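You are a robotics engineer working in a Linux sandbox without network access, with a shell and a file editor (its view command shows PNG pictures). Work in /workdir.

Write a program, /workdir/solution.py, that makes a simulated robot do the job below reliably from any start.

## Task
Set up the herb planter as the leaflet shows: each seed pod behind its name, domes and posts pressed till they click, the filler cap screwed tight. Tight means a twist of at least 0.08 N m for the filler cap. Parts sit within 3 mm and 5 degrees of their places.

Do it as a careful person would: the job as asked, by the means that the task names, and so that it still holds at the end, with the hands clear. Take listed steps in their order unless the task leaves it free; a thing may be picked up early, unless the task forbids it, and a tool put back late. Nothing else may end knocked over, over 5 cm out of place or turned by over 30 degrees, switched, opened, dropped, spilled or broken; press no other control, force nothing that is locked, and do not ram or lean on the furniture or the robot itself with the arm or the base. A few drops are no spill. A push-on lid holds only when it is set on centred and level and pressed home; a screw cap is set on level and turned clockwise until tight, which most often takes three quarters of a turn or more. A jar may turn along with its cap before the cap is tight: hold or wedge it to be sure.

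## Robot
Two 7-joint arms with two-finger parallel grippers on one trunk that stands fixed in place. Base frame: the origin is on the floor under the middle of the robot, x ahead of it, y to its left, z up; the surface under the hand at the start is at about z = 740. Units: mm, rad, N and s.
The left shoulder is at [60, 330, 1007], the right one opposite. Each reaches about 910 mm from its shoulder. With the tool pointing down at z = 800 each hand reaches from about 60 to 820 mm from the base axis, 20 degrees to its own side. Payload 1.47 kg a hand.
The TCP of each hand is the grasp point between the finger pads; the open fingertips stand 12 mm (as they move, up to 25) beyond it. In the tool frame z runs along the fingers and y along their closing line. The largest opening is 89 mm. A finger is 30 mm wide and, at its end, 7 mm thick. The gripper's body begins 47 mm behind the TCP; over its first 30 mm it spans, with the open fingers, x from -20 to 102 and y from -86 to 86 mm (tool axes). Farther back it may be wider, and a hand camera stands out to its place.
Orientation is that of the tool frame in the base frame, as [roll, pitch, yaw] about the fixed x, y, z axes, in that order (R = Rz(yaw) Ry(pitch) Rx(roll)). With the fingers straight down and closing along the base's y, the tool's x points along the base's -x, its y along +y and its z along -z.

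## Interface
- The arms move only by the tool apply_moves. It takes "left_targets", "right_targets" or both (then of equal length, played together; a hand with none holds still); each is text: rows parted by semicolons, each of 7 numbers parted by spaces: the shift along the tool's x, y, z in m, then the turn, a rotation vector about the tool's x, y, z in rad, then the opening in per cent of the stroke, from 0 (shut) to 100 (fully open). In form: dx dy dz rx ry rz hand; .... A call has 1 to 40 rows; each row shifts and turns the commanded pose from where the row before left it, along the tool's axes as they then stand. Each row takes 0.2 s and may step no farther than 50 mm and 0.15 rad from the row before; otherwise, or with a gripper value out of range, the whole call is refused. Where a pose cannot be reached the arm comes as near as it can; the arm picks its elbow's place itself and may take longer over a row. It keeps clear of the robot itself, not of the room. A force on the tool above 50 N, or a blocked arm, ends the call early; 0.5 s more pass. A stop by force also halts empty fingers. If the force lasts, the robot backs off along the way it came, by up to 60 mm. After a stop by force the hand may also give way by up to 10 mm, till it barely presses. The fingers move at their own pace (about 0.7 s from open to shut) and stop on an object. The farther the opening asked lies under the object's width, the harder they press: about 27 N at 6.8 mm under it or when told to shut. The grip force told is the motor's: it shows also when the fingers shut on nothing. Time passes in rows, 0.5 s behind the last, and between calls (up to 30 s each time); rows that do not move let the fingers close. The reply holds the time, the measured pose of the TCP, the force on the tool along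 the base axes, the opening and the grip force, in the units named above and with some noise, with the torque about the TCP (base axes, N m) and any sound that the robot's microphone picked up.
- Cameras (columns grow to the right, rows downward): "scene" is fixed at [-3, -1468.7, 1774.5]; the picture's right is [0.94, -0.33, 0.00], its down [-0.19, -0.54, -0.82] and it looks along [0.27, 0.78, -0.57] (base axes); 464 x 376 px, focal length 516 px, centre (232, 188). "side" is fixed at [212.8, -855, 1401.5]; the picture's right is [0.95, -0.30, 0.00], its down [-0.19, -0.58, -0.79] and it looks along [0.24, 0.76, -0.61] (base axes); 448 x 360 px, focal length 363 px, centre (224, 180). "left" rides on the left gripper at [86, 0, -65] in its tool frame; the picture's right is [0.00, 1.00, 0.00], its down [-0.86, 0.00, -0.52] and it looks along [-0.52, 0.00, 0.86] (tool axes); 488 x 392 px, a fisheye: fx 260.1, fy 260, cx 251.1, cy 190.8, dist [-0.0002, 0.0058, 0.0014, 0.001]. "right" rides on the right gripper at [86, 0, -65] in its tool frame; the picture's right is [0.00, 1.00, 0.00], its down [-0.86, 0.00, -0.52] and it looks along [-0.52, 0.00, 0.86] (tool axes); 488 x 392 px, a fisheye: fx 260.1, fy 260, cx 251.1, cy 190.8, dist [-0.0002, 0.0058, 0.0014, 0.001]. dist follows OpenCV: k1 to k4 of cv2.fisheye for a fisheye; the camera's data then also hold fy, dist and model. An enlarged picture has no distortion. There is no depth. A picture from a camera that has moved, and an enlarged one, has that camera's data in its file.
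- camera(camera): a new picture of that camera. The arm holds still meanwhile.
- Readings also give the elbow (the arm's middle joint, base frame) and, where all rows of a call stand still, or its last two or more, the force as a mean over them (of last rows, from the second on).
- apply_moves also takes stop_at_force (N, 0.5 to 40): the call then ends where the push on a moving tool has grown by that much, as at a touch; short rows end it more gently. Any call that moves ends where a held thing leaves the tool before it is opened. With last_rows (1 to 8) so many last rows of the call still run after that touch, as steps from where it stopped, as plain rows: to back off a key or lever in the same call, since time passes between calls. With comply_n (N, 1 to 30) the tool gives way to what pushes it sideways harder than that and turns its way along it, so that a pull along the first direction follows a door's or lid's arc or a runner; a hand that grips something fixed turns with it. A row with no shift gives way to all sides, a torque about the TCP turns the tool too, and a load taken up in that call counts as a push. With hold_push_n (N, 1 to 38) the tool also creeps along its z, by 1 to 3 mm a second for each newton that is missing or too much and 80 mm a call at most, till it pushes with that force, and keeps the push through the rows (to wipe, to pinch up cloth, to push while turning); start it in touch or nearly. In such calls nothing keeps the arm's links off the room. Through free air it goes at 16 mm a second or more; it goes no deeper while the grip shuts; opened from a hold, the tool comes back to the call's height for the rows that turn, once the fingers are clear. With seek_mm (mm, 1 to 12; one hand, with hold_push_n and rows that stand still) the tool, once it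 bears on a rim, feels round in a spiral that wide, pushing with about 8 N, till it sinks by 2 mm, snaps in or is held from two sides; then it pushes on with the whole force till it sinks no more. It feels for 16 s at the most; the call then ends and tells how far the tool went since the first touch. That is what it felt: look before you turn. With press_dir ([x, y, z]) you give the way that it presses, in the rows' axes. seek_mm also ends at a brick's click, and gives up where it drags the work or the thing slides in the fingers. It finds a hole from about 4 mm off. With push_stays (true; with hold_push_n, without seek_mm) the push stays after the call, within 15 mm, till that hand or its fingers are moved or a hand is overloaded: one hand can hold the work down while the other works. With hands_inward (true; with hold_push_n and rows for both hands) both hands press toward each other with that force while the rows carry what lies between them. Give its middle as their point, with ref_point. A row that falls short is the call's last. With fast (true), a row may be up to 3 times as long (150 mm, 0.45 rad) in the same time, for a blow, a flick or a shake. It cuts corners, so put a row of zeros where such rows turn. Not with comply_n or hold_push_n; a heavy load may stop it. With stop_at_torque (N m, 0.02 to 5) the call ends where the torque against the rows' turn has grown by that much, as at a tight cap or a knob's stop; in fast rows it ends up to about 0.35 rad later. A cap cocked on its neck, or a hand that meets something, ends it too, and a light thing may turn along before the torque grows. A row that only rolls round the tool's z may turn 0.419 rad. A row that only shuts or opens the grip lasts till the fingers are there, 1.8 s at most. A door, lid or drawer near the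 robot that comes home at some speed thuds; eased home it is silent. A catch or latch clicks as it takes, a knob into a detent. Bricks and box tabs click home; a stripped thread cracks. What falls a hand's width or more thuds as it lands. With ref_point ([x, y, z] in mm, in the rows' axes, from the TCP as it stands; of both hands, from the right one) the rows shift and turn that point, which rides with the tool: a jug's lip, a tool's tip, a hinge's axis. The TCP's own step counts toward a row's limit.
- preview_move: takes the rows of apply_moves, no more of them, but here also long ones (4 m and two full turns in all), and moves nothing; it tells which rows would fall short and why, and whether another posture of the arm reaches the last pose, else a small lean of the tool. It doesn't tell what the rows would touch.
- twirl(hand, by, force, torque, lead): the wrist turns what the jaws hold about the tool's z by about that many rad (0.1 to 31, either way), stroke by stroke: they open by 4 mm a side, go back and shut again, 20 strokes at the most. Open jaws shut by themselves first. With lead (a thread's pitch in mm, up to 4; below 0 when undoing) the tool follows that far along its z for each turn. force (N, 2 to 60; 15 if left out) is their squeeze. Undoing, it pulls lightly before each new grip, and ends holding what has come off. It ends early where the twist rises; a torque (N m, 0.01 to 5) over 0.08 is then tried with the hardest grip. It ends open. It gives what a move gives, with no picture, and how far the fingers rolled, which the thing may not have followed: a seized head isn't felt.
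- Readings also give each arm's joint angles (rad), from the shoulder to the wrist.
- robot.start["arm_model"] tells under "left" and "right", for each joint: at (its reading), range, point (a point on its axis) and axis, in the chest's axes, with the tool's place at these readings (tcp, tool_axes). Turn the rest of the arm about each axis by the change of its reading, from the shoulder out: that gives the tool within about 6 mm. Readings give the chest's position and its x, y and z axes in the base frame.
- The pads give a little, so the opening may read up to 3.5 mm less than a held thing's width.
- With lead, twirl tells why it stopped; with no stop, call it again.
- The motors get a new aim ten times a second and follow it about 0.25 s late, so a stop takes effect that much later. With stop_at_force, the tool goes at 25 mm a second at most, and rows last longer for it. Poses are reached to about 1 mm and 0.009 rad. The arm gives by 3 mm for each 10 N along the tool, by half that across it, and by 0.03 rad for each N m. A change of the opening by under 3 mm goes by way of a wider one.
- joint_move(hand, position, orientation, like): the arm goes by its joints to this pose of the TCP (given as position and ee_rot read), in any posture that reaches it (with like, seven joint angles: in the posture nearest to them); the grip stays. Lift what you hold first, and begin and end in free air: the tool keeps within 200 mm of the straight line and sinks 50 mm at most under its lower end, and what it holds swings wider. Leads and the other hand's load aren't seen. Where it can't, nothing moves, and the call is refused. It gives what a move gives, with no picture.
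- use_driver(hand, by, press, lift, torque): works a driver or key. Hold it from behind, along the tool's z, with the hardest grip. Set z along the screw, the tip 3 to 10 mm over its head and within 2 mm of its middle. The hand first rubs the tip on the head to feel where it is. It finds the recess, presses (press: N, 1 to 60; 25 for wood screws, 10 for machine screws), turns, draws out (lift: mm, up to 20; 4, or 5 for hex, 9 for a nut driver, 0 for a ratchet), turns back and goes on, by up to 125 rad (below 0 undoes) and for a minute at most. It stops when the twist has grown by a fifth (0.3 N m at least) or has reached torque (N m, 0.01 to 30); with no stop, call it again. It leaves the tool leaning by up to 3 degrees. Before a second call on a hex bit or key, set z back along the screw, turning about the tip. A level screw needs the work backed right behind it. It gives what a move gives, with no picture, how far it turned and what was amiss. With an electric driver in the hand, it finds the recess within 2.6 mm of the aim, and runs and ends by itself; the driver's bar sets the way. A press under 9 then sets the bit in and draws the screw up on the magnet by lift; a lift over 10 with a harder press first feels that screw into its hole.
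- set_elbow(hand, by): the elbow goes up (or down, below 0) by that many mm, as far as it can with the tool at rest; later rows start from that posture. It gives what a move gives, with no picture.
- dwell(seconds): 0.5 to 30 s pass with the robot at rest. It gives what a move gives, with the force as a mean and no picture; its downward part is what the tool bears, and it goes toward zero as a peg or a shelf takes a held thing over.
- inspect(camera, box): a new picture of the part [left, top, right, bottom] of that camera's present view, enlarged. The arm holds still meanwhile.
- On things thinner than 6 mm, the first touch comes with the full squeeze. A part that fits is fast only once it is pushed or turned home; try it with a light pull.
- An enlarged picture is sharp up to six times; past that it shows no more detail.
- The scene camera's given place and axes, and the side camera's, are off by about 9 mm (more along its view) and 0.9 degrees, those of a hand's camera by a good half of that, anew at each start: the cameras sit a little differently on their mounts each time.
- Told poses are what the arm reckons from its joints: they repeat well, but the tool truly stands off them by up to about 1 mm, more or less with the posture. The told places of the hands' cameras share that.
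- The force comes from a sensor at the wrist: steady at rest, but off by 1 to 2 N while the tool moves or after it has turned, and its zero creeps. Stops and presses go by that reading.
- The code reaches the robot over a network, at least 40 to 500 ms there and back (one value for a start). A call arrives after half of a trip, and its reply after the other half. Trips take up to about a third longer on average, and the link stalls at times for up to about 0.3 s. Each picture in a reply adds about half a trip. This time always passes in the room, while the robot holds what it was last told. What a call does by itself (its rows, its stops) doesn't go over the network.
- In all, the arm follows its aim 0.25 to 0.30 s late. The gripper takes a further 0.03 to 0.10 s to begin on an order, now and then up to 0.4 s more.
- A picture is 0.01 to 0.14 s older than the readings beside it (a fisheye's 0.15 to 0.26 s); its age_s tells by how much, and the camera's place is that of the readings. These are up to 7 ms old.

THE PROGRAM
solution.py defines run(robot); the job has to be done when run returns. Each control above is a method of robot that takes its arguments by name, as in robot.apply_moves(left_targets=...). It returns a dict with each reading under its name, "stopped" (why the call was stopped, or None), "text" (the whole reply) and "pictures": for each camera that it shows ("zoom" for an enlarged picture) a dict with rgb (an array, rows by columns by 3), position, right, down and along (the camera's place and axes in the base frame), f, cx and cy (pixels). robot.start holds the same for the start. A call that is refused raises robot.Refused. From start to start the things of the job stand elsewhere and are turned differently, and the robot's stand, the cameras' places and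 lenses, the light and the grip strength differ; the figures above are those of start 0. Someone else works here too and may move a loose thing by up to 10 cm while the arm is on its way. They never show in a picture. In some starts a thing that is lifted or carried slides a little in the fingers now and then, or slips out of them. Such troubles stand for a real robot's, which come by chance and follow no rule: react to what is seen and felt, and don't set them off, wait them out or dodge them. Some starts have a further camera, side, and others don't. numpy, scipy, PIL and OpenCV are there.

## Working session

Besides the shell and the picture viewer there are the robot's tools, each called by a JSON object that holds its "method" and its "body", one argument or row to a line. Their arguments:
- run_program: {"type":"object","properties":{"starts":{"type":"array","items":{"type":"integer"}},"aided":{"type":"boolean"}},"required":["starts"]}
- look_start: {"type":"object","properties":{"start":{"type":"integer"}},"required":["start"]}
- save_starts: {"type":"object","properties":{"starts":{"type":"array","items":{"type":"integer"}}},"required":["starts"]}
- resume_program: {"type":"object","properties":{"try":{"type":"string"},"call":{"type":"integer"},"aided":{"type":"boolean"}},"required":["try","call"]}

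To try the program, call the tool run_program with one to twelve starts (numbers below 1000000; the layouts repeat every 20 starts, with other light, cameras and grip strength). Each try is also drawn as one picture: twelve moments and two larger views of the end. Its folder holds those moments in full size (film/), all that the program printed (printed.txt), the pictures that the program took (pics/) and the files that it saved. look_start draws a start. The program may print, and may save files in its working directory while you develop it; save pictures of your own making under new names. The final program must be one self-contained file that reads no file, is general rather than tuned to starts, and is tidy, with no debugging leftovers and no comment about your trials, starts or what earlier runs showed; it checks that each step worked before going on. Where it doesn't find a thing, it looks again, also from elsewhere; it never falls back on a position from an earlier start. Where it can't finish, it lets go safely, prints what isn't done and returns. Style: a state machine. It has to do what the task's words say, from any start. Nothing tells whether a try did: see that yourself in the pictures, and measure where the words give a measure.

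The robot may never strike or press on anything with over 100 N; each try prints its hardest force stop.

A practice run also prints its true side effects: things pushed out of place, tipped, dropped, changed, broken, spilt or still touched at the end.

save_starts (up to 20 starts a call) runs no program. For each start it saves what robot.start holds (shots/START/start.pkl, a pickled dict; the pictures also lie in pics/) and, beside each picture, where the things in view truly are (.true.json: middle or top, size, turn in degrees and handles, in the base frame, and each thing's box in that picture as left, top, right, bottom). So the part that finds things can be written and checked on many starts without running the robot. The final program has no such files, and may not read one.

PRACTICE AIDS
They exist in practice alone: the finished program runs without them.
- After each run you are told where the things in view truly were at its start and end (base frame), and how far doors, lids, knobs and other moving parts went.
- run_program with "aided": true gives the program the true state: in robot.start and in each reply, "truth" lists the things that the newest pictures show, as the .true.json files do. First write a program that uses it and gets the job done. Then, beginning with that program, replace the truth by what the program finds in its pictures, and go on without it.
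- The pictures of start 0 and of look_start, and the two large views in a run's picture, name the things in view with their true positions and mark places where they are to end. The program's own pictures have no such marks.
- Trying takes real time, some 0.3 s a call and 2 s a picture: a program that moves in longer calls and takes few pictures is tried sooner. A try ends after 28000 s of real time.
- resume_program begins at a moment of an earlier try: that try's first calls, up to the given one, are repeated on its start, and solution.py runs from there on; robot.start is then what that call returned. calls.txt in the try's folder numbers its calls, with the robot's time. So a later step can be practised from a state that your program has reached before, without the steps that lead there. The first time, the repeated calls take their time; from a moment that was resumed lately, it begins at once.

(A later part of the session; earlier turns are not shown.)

```bash
cd /workdir; cat dev/src/b_vision.py
```

```text
# ---------------------------------------------------------------- vision

WORK_XS, WORK_YS = (150.0, 960.0), (-760.0, 720.0)
TO_TONE = np.array([[1 / 3, 1 / 3, 1 / 3], [1.2, -1.2, 0], [0, -1.2, 1.2]], np.float32).T


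def soft_step(value):
    return 0.5 + 0.5 * np.tanh(value)


def unlikeness(tones, colour):
    """How far tones lie from a colour in any light that it may have."""
    *rgb, dimmest, brightest = COLOURS[colour]
    tone = np.float32(rgb) @ TO_TONE
    light = np.clip(tones @ tone / (tone @ tone), dimmest, brightest)
    return np.linalg.norm(tones - light[..., None] * tone, axis=-1)


def likeness(tones, colour):
    """From 0 to 1: whether tones show a colour rather than the table, in light or in shade."""
    if colour == "clear":
        tint = (tones[..., 2] - 0.5 * tones[..., 1]) / np.maximum(tones[..., 0], 0.5)
        return (soft_step((tint - 0.05) / 0.03) * soft_step((0.3 - tint) / 0.05)
                * soft_step((tones[..., 0] - 1.0) / 0.12) * soft_step((tones[..., 1] + 0.25) / 0.05))
    from_table = np.linalg.norm(tones - np.clip(tones[..., :1], 0.6, 1.3) * np.float32(X), axis=-1)
    from_colour = unlikeness(tones, colour)
    strength = np.linalg.norm((np.float32(COLOURS[colour][:3]) @ TO_TONE)[1:])
    return soft_step((from_table - from_colour) / 0.05) * soft_step((0.08 + 0.3 * strength - from_colour) / 0.05)


def is_bare(tones):
    """Whether tones show the table."""
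    return (np.linalg.norm(tones[..., 1:], axis=-1) < 0.07 * tones[..., 0]) & (np.abs(tones[..., 0] - 1.05) < 0.45)


class View:
    """A picture with its camera's pose. Tones are brightness and two tints, relative to the table's colour."""

    def __init__(self, picture, tool, mount, width):
        self.lens = picture
        self.tool, self.width = tool, width
        self.fisheye = picture.get("model") == "fisheye"
        self.focal = np.array([picture["f"], picture.get("fy", picture["f"])])
        self.centre = np.array([picture["cx"], picture["cy"]]) - 0.5
        self.rgb = picture["rgb"].astype(np.float32)
        self.size = np.array(self.rgb.shape[1::-1])
        self.tones = None
        pieces = gripper_shape(round(width)).pieces
        self.hand = Thing("hand", Shape(pieces[:1] + pieces[4:]), tool)
        self.mount(mount)

    def mount(self, mount):
        self.pose = self.tool @ mount
        self.eye = self.pose[:3, 3]

    def balance(self, table_colour):
        self.tones = (self.rgb / np.float32(table_colour)) @ TO_TONE

    def pixels(self, points):
        seen = (points - self.eye) @ self.pose[:3, :3]
        across, depth = seen[..., :2], seen[..., 2:]
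        if not self.fisheye:
            return self.centre + self.focal * across / np.maximum(depth, 1e-3)
        radius = np.linalg.norm(across, axis=-1, keepdims=True) + 1e-9
        angle = np.arctan2(radius, depth)
        bent = angle * np.polyval([*self.lens["dist"][::-1], 1], angle ** 2)
        return self.centre + self.focal * across * bent / radius

    def contains(self, pixels, border=3):
        inside = ((pixels > border) & (pixels < self.size - 1 - border)).all(-1)
        return inside & (np.linalg.norm((pixels - self.centre) / self.focal, axis=-1) < 1.05) if self.fisheye else inside

    def sample(self, image, pixels):
        grid = np.float32(pixels).reshape(pixels.shape[0], -1, 2)
        values = cv2.remap(image, grid, None, cv2.INTER_CUBIC, borderMode=cv2.BORDER_REPLICATE)
        return values.reshape(pixels.shape[:-1] + image.shape[2:])

    def sees(self, points, blockers=()):
        """Whether points lie in the picture with neither the hand nor one of the blockers before them."""
        seen = self.contains(self.pixels(points))
        things = (self.hand, *blockers)
        towards = np.array([thing.middle for thing in things]) - self.eye
        nearest = (towards ** 2).sum(1) - ((unit(points - self.eye) @ towards.T) ** 2).max(0, initial=0)
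        for thing in (thing for thing, gap in zip(things, nearest) if gap < thing.shape.radius ** 2):
            back = inverse(thing.pose)
            for piece in thing.shape.pieces:
                seen[seen] = piece.entry(place(back, self.eye), place(back, points[seen])) > 0.995
        return seen


class Edges:
    """Edge points of a model, and how well the picture shows an edge at each offset across them."""

    def __init__(self, view, edges, pose, reach, blockers=None):
        points, tangents, outward, colours = edges
        points, tangents, outward = place(pose, points), tangents @ pose[:3, :3].T, outward @ pose[:3, :3].T
        size = np.linalg.norm(points - view.eye, axis=1) / view.focal[0]
        seen = view.contains(view.pixels(points))
        if blockers is not None:
            beside = [points + side * size[:, None] * outward for side in (-2, 2)]
            seen &= view.sees(np.vstack(beside), blockers).reshape(2, -1).all(0)
        self.view, self.points, self.size = view, points[seen], size[seen]
        if len(self.points) < 8:
            return
        self.pixels = view.pixels(self.points)
        along = unit(view.pixels(self.points + 0.1 * tangents[seen]) - self.pixels)
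        across = view.pixels(self.points + 0.1 * outward[seen]) - self.pixels
        self.normals = unit(across - along * (across * along).sum(1, keepdims=True))
        offsets = np.arange(-reach - 3, reach + 3.1, 0.5)
        grid = (self.pixels[:, None, None] + offsets[:, None, None] * self.normals[:, None, None]
                + np.arange(-2, 3)[:, None] * along[:, None, None])
        tones = view.sample(view.tones, grid).mean(2)
        inner, outer = tones[:, 1:-11], tones[:, 11:-1]
        self.offsets = offsets[6:-6]
        self.slope = np.linalg.norm(tones[:, 8:-4] - tones[:, 4:-8], axis=-1)
        self.score = np.zeros_like(self.slope)
        for colour in np.unique(colours[seen]):
            rows = colours[seen] == colour
            within, without = unlikeness(inner[rows], colour), unlikeness(outer[rows], colour)
            gate = soft_step((without - within) / 0.05 + 0.4)
            if colour != "clear":
                gate *= 0.3 + 0.7 * soft_step((0.3 - within) / 0.1)
            self.score[rows] = gate * self.slope[rows] ** 2 / (self.slope[rows] ** 2 + 0.12 ** 2)

    def nearest(self, spread):
        """For each point the offset of its likeliest edge, and how much that counts."""
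        before, here, after = self.slope[:, :-2], self.slope[:, 1:-1], self.slope[:, 2:]
        merit = self.score[:, 1:-1] * ((here >= before) & (here > after))
        best = (merit * here ** 0.5 / (1 + (self.offsets[1:-1] / spread) ** 2)).argmax(1)
        before, here, after, merit = (a[np.arange(len(best)), best] for a in (before, here, after, merit))
        fine = 0.25 * (before - after) / np.minimum(before - 2 * here + after, -1e-6)
        return self.offsets[1:-1][best] + np.clip(fine, -0.5, 0.5), np.where(merit > 0.12, merit, 0)


@dataclass
class Freedom:
    """A way that a thing may lie off a guess: along a direction, or about it; how far to search; how far at most."""
    direction: np.ndarray
    search: float = 0.0
    sigma: float = 100.0
    pivot: np.ndarray = None

    def motion(self, amount):
        if self.pivot is None:
            return frame(self.direction * amount)
        return turned(np.eye(4), self.direction * amount, self.pivot)

    def effect(self, edges):
        """Pixels across each edge for a unit of this motion."""
        moved = place(self.motion(1e-4), edges.points)
        return ((edges.view.pixels(moved) - edges.pixels) * edges.normals).sum(1) / 1e-4


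def resting(shape, pose, search, height=None):
    """The freedoms of a thing that may have slid and turned on what it rests on."""
    freedoms = [Freedom(X, search), Freedom(Y, search)]
    if not shape.round or 0.1 < tilt(pose) < 3.0:
        freedoms.append(Freedom(Z, 0.7 * search / shape.radius, 1.0, place(pose, shape.middle)))
    if height is not None:
        freedoms.append(Freedom(Z, 0.0, height))
    return freedoms


def tumbling(shape, pose, search):
    """The freedoms of a thing that may lie any way."""
    turns = [Freedom(axis, search / shape.radius, 1.0, place(pose, shape.middle)) for axis in pose[:3, :3].T]
    return [Freedom(axis, search) for axis in (X, Y, Z)] + (turns[:2] if shape.round else turns)


@dataclass
class Fit:
    pose: np.ndarray
    quality: float = 0.0
    count: int = 0

    @property
    def support(self):
        """How many more edge points the pictures bear out than not."""
        return self.count * (2 * self.quality - 1)


def fit_outline(views, shape, guess, freedoms, blockers=(), play=0.2):
    """The pose near a guess at which a shape's edges lie best on those of the pictures, give or take `play` mm."""
    amounts = np.zeros(len(freedoms))
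    stiffness = np.diag([freedom.sigma ** -2 for freedom in freedoms])

    def posed():
        pose = guess
        for freedom, amount in zip(freedoms[::-1], amounts[::-1]):
            pose = freedom.motion(amount) @ pose
        return pose

    def traced(reach):
        pose, found = posed(), []
        for view in views:
            eye = place(inverse(pose), view.eye)
            extent = 2 * shape.radius / np.linalg.norm(eye - shape.middle)
            grain = np.clip(extent / 90, 2 / view.focal[0], 4.5 / view.focal[0])
            edges = Edges(view, shape.edges(eye, grain), pose, reach(view), blockers)
            if len(edges.points) >= 8:
                found.append((edges, np.stack([freedom.effect(edges) for freedom in freedoms], 1)))
        if not found:
            raise Trouble("too little of it is in view")
        return found

    try:
        spans = np.array([freedom.search for freedom in freedoms])
        for stage in range(3 if spans.any() else 0):
            reach = max(np.linalg.norm(effect * spans, axis=1).max() for _, effect in traced(lambda view: 1))
            found = traced(lambda view: min(int(reach) + 2, 80))
            effects = np.abs(np.vstack([effect for _, effect in found]))
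            most = int(6000 ** (1 / np.count_nonzero(spans))) // 2
            counts = np.minimum(np.ceil(spans * np.percentile(effects, 90, axis=0)), most).astype(int)
            trials = np.array(list(itertools.product(*(np.linspace(-s, s, 2 * n + 1) for s, n in zip(spans, counts)))))
            blur = 1 + int(2 * (spans / np.maximum(counts, 1) * effects.mean(0)).max())
            total = np.zeros(len(trials))
            for edges, effect in found:
                score = cv2.dilate(edges.score, np.ones((1, blur | 1)))
                column = np.rint(2 * (trials @ effect.T - edges.offsets[0])).astype(int)
                total += score[np.arange(len(score)), np.clip(column, 0, score.shape[1] - 1)].sum(1)
            amounts += trials[(total * (1 - 0.03 * ((trials / (spans + 1e-9)) ** 2).sum(1))).argmax()]
            if stage and blur <= 3:
                break
            spans = 0.3 * spans
        for spread in (2.5, 1.5, 1.0):
            found = traced(lambda view: int(2 + spread * (1 if view.fisheye else 8 * play)))
            effect = np.vstack([effect for _, effect in found])
            offset, merit = np.hstack([edges.nearest(spread if edges.view.fisheye else 5 * play * spread) for edges, _ in found])
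            slack = np.hstack([np.hypot(0.45, play / edges.size) for edges, _ in found])
            step = np.zeros(len(freedoms))
            for _ in range(6):
                miss = (offset - effect @ step) / slack
                weight = merit / (1 + (miss / spread) ** 2) ** 2 / (3 * slack) ** 2
                normal = effect.T * weight @ effect + stiffness
                step = np.linalg.solve(normal, effect.T * weight @ offset - stiffness @ amounts)
            amounts += step
    except Trouble:
        return Fit(guess)
    quality = np.mean(np.minimum(merit / 0.35, 1) * (np.abs(miss) < 1.7))
    return Fit(posed(), quality, len(miss))


def plan_grid(step, heights):
    return np.stack(np.meshgrid(np.arange(*WORK_XS, step), np.arange(*WORK_YS, step), heights, indexing="ij"), -1)


def candidates(views, shape, table, blockers):
    """Likely poses of a shape standing on the table, judged by its colour in a plan view, the best first."""
    piece = shape.pieces[0]
    back, left = shape.high[:2]
    step = 2.5 if shape.round else 5.0
    height = 0 if shape is LEAFLET else piece.points[:, 2].max() - (12 if shape is DOME else 4 if shape.round else 0)
    grid = plan_grid(step, [table + height])[:, :, 0]
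    coarse = grid[2::4, 2::4]
    evidence = np.zeros((*grid.shape[:2], 3), np.float32)
    for view in views:
        weight = view.sees(coarse.reshape(-1, 3), blockers).reshape(coarse.shape[:2])
        weight = np.float32(weight * (300 / np.linalg.norm(coarse - view.eye, axis=-1)) ** 4)
        weight = cv2.resize(weight, grid.shape[1::-1], interpolation=cv2.INTER_NEAREST)
        tones = cv2.GaussianBlur(view.tones, (0, 0), 1.0)
        layers = np.dstack([likeness(tones, piece.colour), is_bare(tones), np.ones(tones.shape[:2])])
        evidence += weight[..., None] * view.sample(np.float32(layers), view.pixels(grid))
    shown, bare, seen = (evidence[..., layer] / (evidence[..., 2] + 1e-6) for layer in range(3))
    bare_around, seen_around = (cv2.blur(image, (int((130 + 2 * left) / step),) * 2) for image in (bare, seen))
    reach = int(math.hypot(back, left) / step) + 7
    u, v = np.meshgrid(*[np.arange(-reach, reach + 1) * step] * 2, indexing="ij")
    yaws = [0.0] if shape.round else np.radians(np.arange(*{TANK: (-180, 180), LEAFLET: (-60, 61)}.get(shape, (0, 180)), 5))
    scores = []
    for yaw in yaws:
        x, y = u * math.cos(yaw) + v * math.sin(yaw), v * math.cos(yaw) - u * math.sin(yaw)
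        if shape.round:
            outside = np.hypot(x, y) - (back if shape is not POT else 21)
        elif shape is LEAFLET:
            outside = np.maximum.reduce([-x, np.abs(y) - left, np.where(x > 70, np.inf, -np.inf)])
        else:
            outside = np.maximum(np.abs(x) - back, np.abs(y) - left)
        body, around = outside < -1, (outside > 3) & (outside < (12 if shape.round else 22))
        if shape is TANK:
            body &= (np.abs(x - TROUGH_X) > 32) | (np.abs(y) > 157)
        if shape is DECK:
            holes = np.hypot(x, (y + 30) % 60 - 30) < 15
            body, around = body & ~holes, around | (body & holes)
        cover, rim, body_seen, rim_seen = (cv2.filter2D(image, -1, np.float32(mask) / mask.sum())
                                           for image in (shown, seen) for mask in (body, around))
        scores.append(cover / np.maximum(body_seen, 0.75) - 0.8 * rim / np.maximum(rim_seen, 0.5))
    scores = np.array(scores)
    best = scores.max(0) * (bare_around > 0.15 * seen_around)
    while best.max() > 0.2:
        i, j = np.unravel_index(best.argmax(), best.shape)
        yield frame((*grid[i, j, :2], table), Z * yaws[scores[:, i, j].argmax()])
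        best[np.linalg.norm(grid - grid[i, j], axis=-1) < (1.3 * back if shape.round else 50)] = 0


def bareness(views, points, things):
    """For each point of a grid, the share of the pictures that show the table there, of those that can see it."""
    seen = np.array([view.sees(points.reshape(-1, 3), things).reshape(points.shape[:-1]) for view in views])
    bare = np.array([view.sample(np.float32(is_bare(view.tones)), view.pixels(points)) for view in views])
    return np.float32((seen * bare).sum(0) / (seen.sum(0) + 0.1))


def table_edges(views, height):
    """The lines that bound the table, as rows (a, b, c) with a x + b y + c < 0 inside."""
    grid = plan_grid(10.0, [height])
    bare = cv2.morphologyEx(np.uint8(bareness(views, grid, ())[..., 0] > 0.55), cv2.MORPH_OPEN, np.ones((5, 5)))
    if not bare.any():
        raise Trouble("the table cannot be made out")
    return ConvexHull(grid[bare > 0][:, 0, :2]).equations


def overhang(edges, points):
    """How far each point lies beyond the table's edges; below zero within them."""
    return (points[:, :2] @ edges[:, :2].T + edges[:, 2]).max(1)


def presence(views, points, colour, things, edges):
    """For each point of a grid, how well the pictures agree on something of a colour there that is not yet known.

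    What is seen against a known thing counts little, and nothing if that thing may look the same.
    """
    tone = np.float32([COLOURS[colour][:3]]) @ TO_TONE
    alike = [thing for thing in things
             if thing.shape is LEAFLET or any(unlikeness(tone, piece.colour) < 0.13 for piece in thing.shape.pieces)]
    shown = np.array([view.sample(np.float32(likeness(cv2.GaussianBlur(view.tones, (0, 0), 0.8), colour)),
                                  view.pixels(points)) for view in views])
    likely = shown.sum(0) > 0.8
    likely[likely] = overhang(edges, points[likely]) < 15
    spots, total, weight = points[likely], 0.2, 1.0
    for view, values in zip(views, shown):
        beyond = view.eye + 2 * (spots - view.eye)
        telling = view.sees(spots, [thing for thing in things if thing.shape is not DOME]) * view.sees(beyond, alike)
        if colour in ("metal", "slate"):
            telling = telling * np.where(view.sees(beyond, things), 1.0, 0.15)
        total, weight = total + telling * values[likely], weight + telling
    result = np.zeros(likely.shape, np.float32)
    result[likely] = total / weight
    return result


def rough_poses(views, shape, spot, table, things, edges):
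    """Poses near a spot in which a shape lies well within what the pictures show of its colours."""
    random = np.random.default_rng(0)
    reach = 1.3 * shape.radius + 22
    step = min(5.0, reach / 20)
    low = np.maximum(spot - reach, (-np.inf, -np.inf, table - 0.01))
    grid = np.stack(np.meshgrid(*(np.arange(a, b, step) for a, b in zip(low, spot + reach)), indexing="ij"), -1)
    maps = {colour: presence(views, grid, colour, things, edges) for colour in {piece.colour for piece in shape.pieces}}
    probes = []
    for piece in shape.pieces:
        first, second = random.choice(piece.points, (2, 120 // len(shape.pieces)))
        volume = maps[piece.colour] + 0.5 * np.max(list(maps.values()), 0)
        probes.append((volume, first + random.beta(0.4, 0.4, (len(first), 1)) * (second - first) - shape.middle))
    halo = random.choice(shape.surface, 60) - shape.middle
    halo += 14 * unit((halo / (shape.high - shape.low)) ** 3)
    probes.append((-0.5 * len(shape.pieces) * np.max(list(maps.values()), 0), halo))
    swarms, size, kept = 24, 120, 12
    middles = spot + random.normal(0, shape.radius * np.array([0.35, 0.35, 0.1]), (swarms * size, 3))
    turns = Rotation.from_quat(random.normal(size=(20 * len(middles), 4)))
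    heights = np.abs(turns.as_matrix()[:, 2]) @ (shape.high - shape.low)
    turns = turns[np.sort(np.argsort(heights ** 3 * random.random(len(heights)))[:len(middles)])]
    for spread in (0, *np.geomspace(0.25 * shape.radius, 0.5, 25)):
        scatter = spread * random.random((len(middles), 1)) * (np.arange(len(middles))[:, None] % size >= kept)
        middles = middles + scatter * random.normal(size=middles.shape)
        turns = Rotation.from_rotvec(1.5 * scatter / shape.radius * random.normal(size=middles.shape)) * turns
        middles[:, 2] = np.maximum(middles[:, 2], table - (turns.as_matrix()[:, 2] @ (shape.points - shape.middle).T).min(1))
        scores = sum(map_coordinates(volume, ((turns.as_matrix() @ points.T).transpose(1, 0, 2)
                                              + (middles - low).T[..., None]) / step, order=1).mean(1)
                     for volume, points in probes)
        best = np.argsort(-scores.reshape(swarms, size))[:, :kept] + size * np.arange(swarms)[:, None]
        best = np.tile(best, size // kept).ravel()
        middles, turns, scores = middles[best], turns[best], scores[best]
    found = [frame(middles[best], turns[best].as_rotvec()) for best in size * np.argsort(-scores[::size])]
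    level = [frame(found[0][:3, 3], Z * heading(found[0]))]
    if shape.height < 2 * shape.high[0] and shape.round:
        level += [level[0] @ frame(turn=Z * yaw) @ frame(turn=Y * math.pi / 2) for yaw in np.arange(7) * math.pi / 7]
    poses = []
    for middle, flip in itertools.product(level + found, (0, math.pi)):
        pose = middle @ frame(turn=flip * Y) @ frame(-shape.middle)
        if all(pose[:3, 2] @ other[:3, 2] < 0.93 or np.linalg.norm(place(pose - other, shape.middle)) > 10 for other in poses):
            poses.append(pose)
    return poses[:2 * len(level) + 10]


def lid_is_up(views, pose):
    """Whether a dome's lid is at the end that its pose says: the lid shines brighter than the open end."""
    def brightness(height):
        points = place(pose, np.vstack([ring(radius, (0, 0, height)) for radius in (8, 13, 17)]))
        return sum(view.sample(view.tones, view.pixels(points)[None])[..., 0].mean() for view in views)

    return brightness(DOME.height - 2) > brightness(2)


def calibrate(views, mount, tank):
    """A hand camera's true mount and the tank's pose, from views of the tank and of the open fingers."""
    scale = np.array([1, 1, 1, 0.003, 0.003, 0.003, 1, 1, 1, 0.003])
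    sigma = np.array([4, 4, 4, 4, 4, 4, 100, 100, 10, 100])
    state = np.zeros(10)

    def apply(values):
        change = values * scale
        for view in views:
            view.mount(mount @ frame(change[:3], change[3:6]))
        return mount @ frame(change[:3], change[3:6]), tank @ frame(change[6:9], Z * change[9])

    def misses(values, sightings):
        pose = apply(values)[1]
        terms = [((edges.view.pixels(place(pose if on_tank else edges.view.tool, points)) - found)
                  * edges.normals).sum(1) * weight for edges, on_tank, points, found, weight in sightings]
        return np.concatenate(terms + [values / sigma * 0.3])

    for spread, with_fingers in ((3, False), (2, False), (1, False), (4, True), (1.5, True), (1, True)):
        pose, sightings = apply(state)[1], []
        for view in views:
            own = Fit(pose, 1.0) if with_fingers else fit_outline([view], TANK, pose, resting(TANK, pose, 12, 10.0))
            models = [(False, view.tool, Edges(view, finger_edges(view.width), view.tool, 6))] if with_fingers else []
            if own.quality > 0.3:
                outline = TANK.edges(place(inverse(own.pose), view.eye), 0.015)
                models.append((True, own.pose, Edges(view, outline, own.pose, 4, ())))
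            for on_tank, at, edges in (model for model in models if len(model[2].points) >= 8):
                offset, merit = edges.nearest(1.5 if on_tank else spread)
                sightings.append((edges, on_tank, place(inverse(at), edges.points),
                                  edges.pixels + offset[:, None] * edges.normals, np.sqrt(merit)))
        state = least_squares(misses, state, loss="cauchy", f_scale=0.5 * spread, args=(sightings,)).x
    ends = np.cumsum([len(sighting[2]) for sighting in sightings])
    terms = np.split(misses(state, sightings), ends)
    quality = min(np.mean((np.abs(term) < 1.0) & (sighting[4] > 0))
                  for term, sighting in zip(terms, sightings) if sighting[1])
    return *apply(state), quality
```

```bash
cd /workdir; cat > dev/mkf.sh <<'EOF'
cd /workdir/dev; cat src/*.py > ../solution.py
python -m py_compile ../solution.py
EOF
sh dev/mkf.sh; wc -l solution.py; tail -n 3 solution.py; cat dev/hook.py; cat dev/inject.py; cat dev/a.log dev/b.log
```

```text
1969 solution.py

def run(robot):
    Planter(robot).run()


class _Rec:
    def __init__(self, robot, resume):
        import pickle
        self._r = robot; self.Refused = robot.Refused
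        self.old = pickle.load(open('/workdir/runs/%s/log.pkl' % resume[0], 'rb'))[:resume[1] + 1] if resume else [('start', {}, robot.start)]
        self.start = self.old[0][2]; self.log = [self.old[0]]
    def __getattr__(self, name):
        def f(**k):
            if len(self.log) < len(self.old):
                n, a, r = self.old[len(self.log)]
                assert n == name, ('replay mismatch', len(self.log), n, name)
                self.log.append((n, a, r))
                if len(self.log) == len(self.old): print('--- live')
                if isinstance(r, str): raise self.Refused(r)
                return r
            try:
                r = getattr(self._r, name)(**k)
            except self.Refused as e:
                self.log.append((name, k, str(e))); raise
            self.log.append((name, k, r))
            return r
        return f

_run = run
_print = print
def run(robot):
    import pickle, time
    global print
    rec = _Rec(robot, RESUME); t = time.time()
    def print(*a):
        import sys, traceback
        _print(len(rec.log) - 1, ' '.join(map(str, a))[:100])
        if isinstance(sys.exc_info()[1], ValueError): _print(traceback.format_exc()[-500:])
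    try:
        _run(rec)
    finally:
        _print('real', round(time.time() - t), 'cpu', round(time.process_time()), 'calls', len(rec.log))
        pickle.dump(rec.log, open('log.pkl', 'wb'))


# ---- test only: fewer parts, and each is let go once on its way
import numpy as _np
_state = {}
STOCK[:] = [e for n, s, c in STOCK for e in ([(n, s, 2), ('spare ' + n, s, 3)] if c == 5 else [(n, s, c)])]
_list_jobs = list_jobs
def list_jobs(herbs):
    jobs = _list_jobs(herbs); r = _state['rng']
    slots = sorted(r.choice(5, 2, replace=False))
    cap, deck, pots, pods, domes, rest = jobs[0], jobs[1], jobs[2:7], jobs[7:12], jobs[12:17], jobs[17:]
    small = [g[i] for g in (pots, pods, domes) for i in slots]
    _state['todo'] = list(DROPS[_state['seed'] % len(DROPS)])
    t = _state['todo']
    return ([cap] if 'cap' in t else []) + ([deck] if {'deck', 'pot', 'pod', 'dome'} & set(t) else []) + \
        [j for j in small if {'pot': {'pot', 'pod', 'dome'}, 'pod': {'pod'}, 'dome': {'dome'}}[j.name.split()[-1]] & set(t)] + (rest if {'post', 'bar'} & set(t) else [])
_call = Arm.call
def _dropping(self, control, **a):
    key = self.side + '_targets'
    if control == 'apply_moves' and self.load and self.opening == 0 and 'stop_at_force' not in a and _state.get('left'):
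        kind = self.load.name.split()[-1]
        rows = a[key].split('; ')
        if _state['left'] <= len(rows):
            n = _state['left']; _state['left'] = None; _state['todo'].remove(kind); _state['dropped'].append(self.load.name)
            wide = 100 * min((self.width + 6) / STROKE, 1)
            if kind in ('pot', 'pod', 'dome', 'cap') and _state['rng'].random() < TIP:
                rows = rows[:n] + ['0 0 0 0 0.14 0 0'] * 8 + ['0 0 0 0 0 0 %.1f' % wide] * 2
            else:
                rows = [row if k < n - 1 else row.rsplit(' ', 1)[0] + ' %.1f' % wide for k, row in enumerate(rows[:n + 1])]
            _call(self, control, **{key: '; '.join(rows)})
            _call(self, control, **{key: '0 0 0 0 0 0 0'})
            return 'let go at %s' % self.pose[:3, 3].round()
        _state['left'] -= len(rows)
    return _call(self, control, **a)
Arm.call = _dropping
_pick = Planter.pick
def pick(self):
    p = self.plan; kind = p.job.name.split()[-1]
    fresh = any(_np.linalg.norm(p.part.middle - m) < 4 for m in _state['fresh'])
    _state['left'] = int(_state['rng'].integers(5, 17)) if kind in _state['todo'] and fresh and p.next_grip is None and not p.aside else None
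    return _pick(self)
Planter.pick = pick
_tick = Planter.tick_off
def _tick_off(self, job, part):
    _state['left'] = None
    if job.name in _state['dropped']: print('seated', job.name)
    _tick(self, job, part)
Planter.tick_off = _tick_off
_give_up = Planter.give_up
def _skip(self):
    gone = [self.plan.job if self.plan else self.due()[0]]
    keep, self.jobs = self.jobs, gone
    _give_up(self)
    self.jobs = keep
    if not self.scene or any(arm.load for arm in self.arms): return None
    for job in self.jobs:
        if job.base in gone or (job.name == 'lamp bar' and gone[0].name == 'post'): gone.append(job)
    self.jobs = [job for job in self.jobs if job not in gone]; self.setbacks = 0; self.plan = None
    name = gone[0].name
    STOCK[:] = [(n, s, c - (n == name)) for n, s, c in STOCK]
    return self.choose
Planter.give_up = _skip
_choose = Planter.choose
def choose(self):
    _state.setdefault('fresh', [t.middle for t in self.scene.loose])
    s = _choose(self)
    p = self.plan
    if p and (self.setbacks or p.aside or p.next_grip is not None or p.drag is not None):
        print(p.job.name, p.arm.side[0], p.part.middle.round().astype(int), '%.1f' % tilt(p.part.pose), '%.0f' % p.merit, 'aside' * p.aside + 'over' * (p.next_grip is not None) + 'drag' * (p.drag is not None))
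    return s
Planter.choose = choose
_init = Planter.__init__
def _init2(self, robot):
    _state['seed'] = int(robot.start['pictures']['left']['rgb'].sum()); _state['rng'] = _np.random.default_rng(_state['seed']); _state['todo'] = []; _state['dropped'] = []
    _init(self, robot)
Planter.__init__ = _init2
PATIENCE = 6
TIP = 0.7
```

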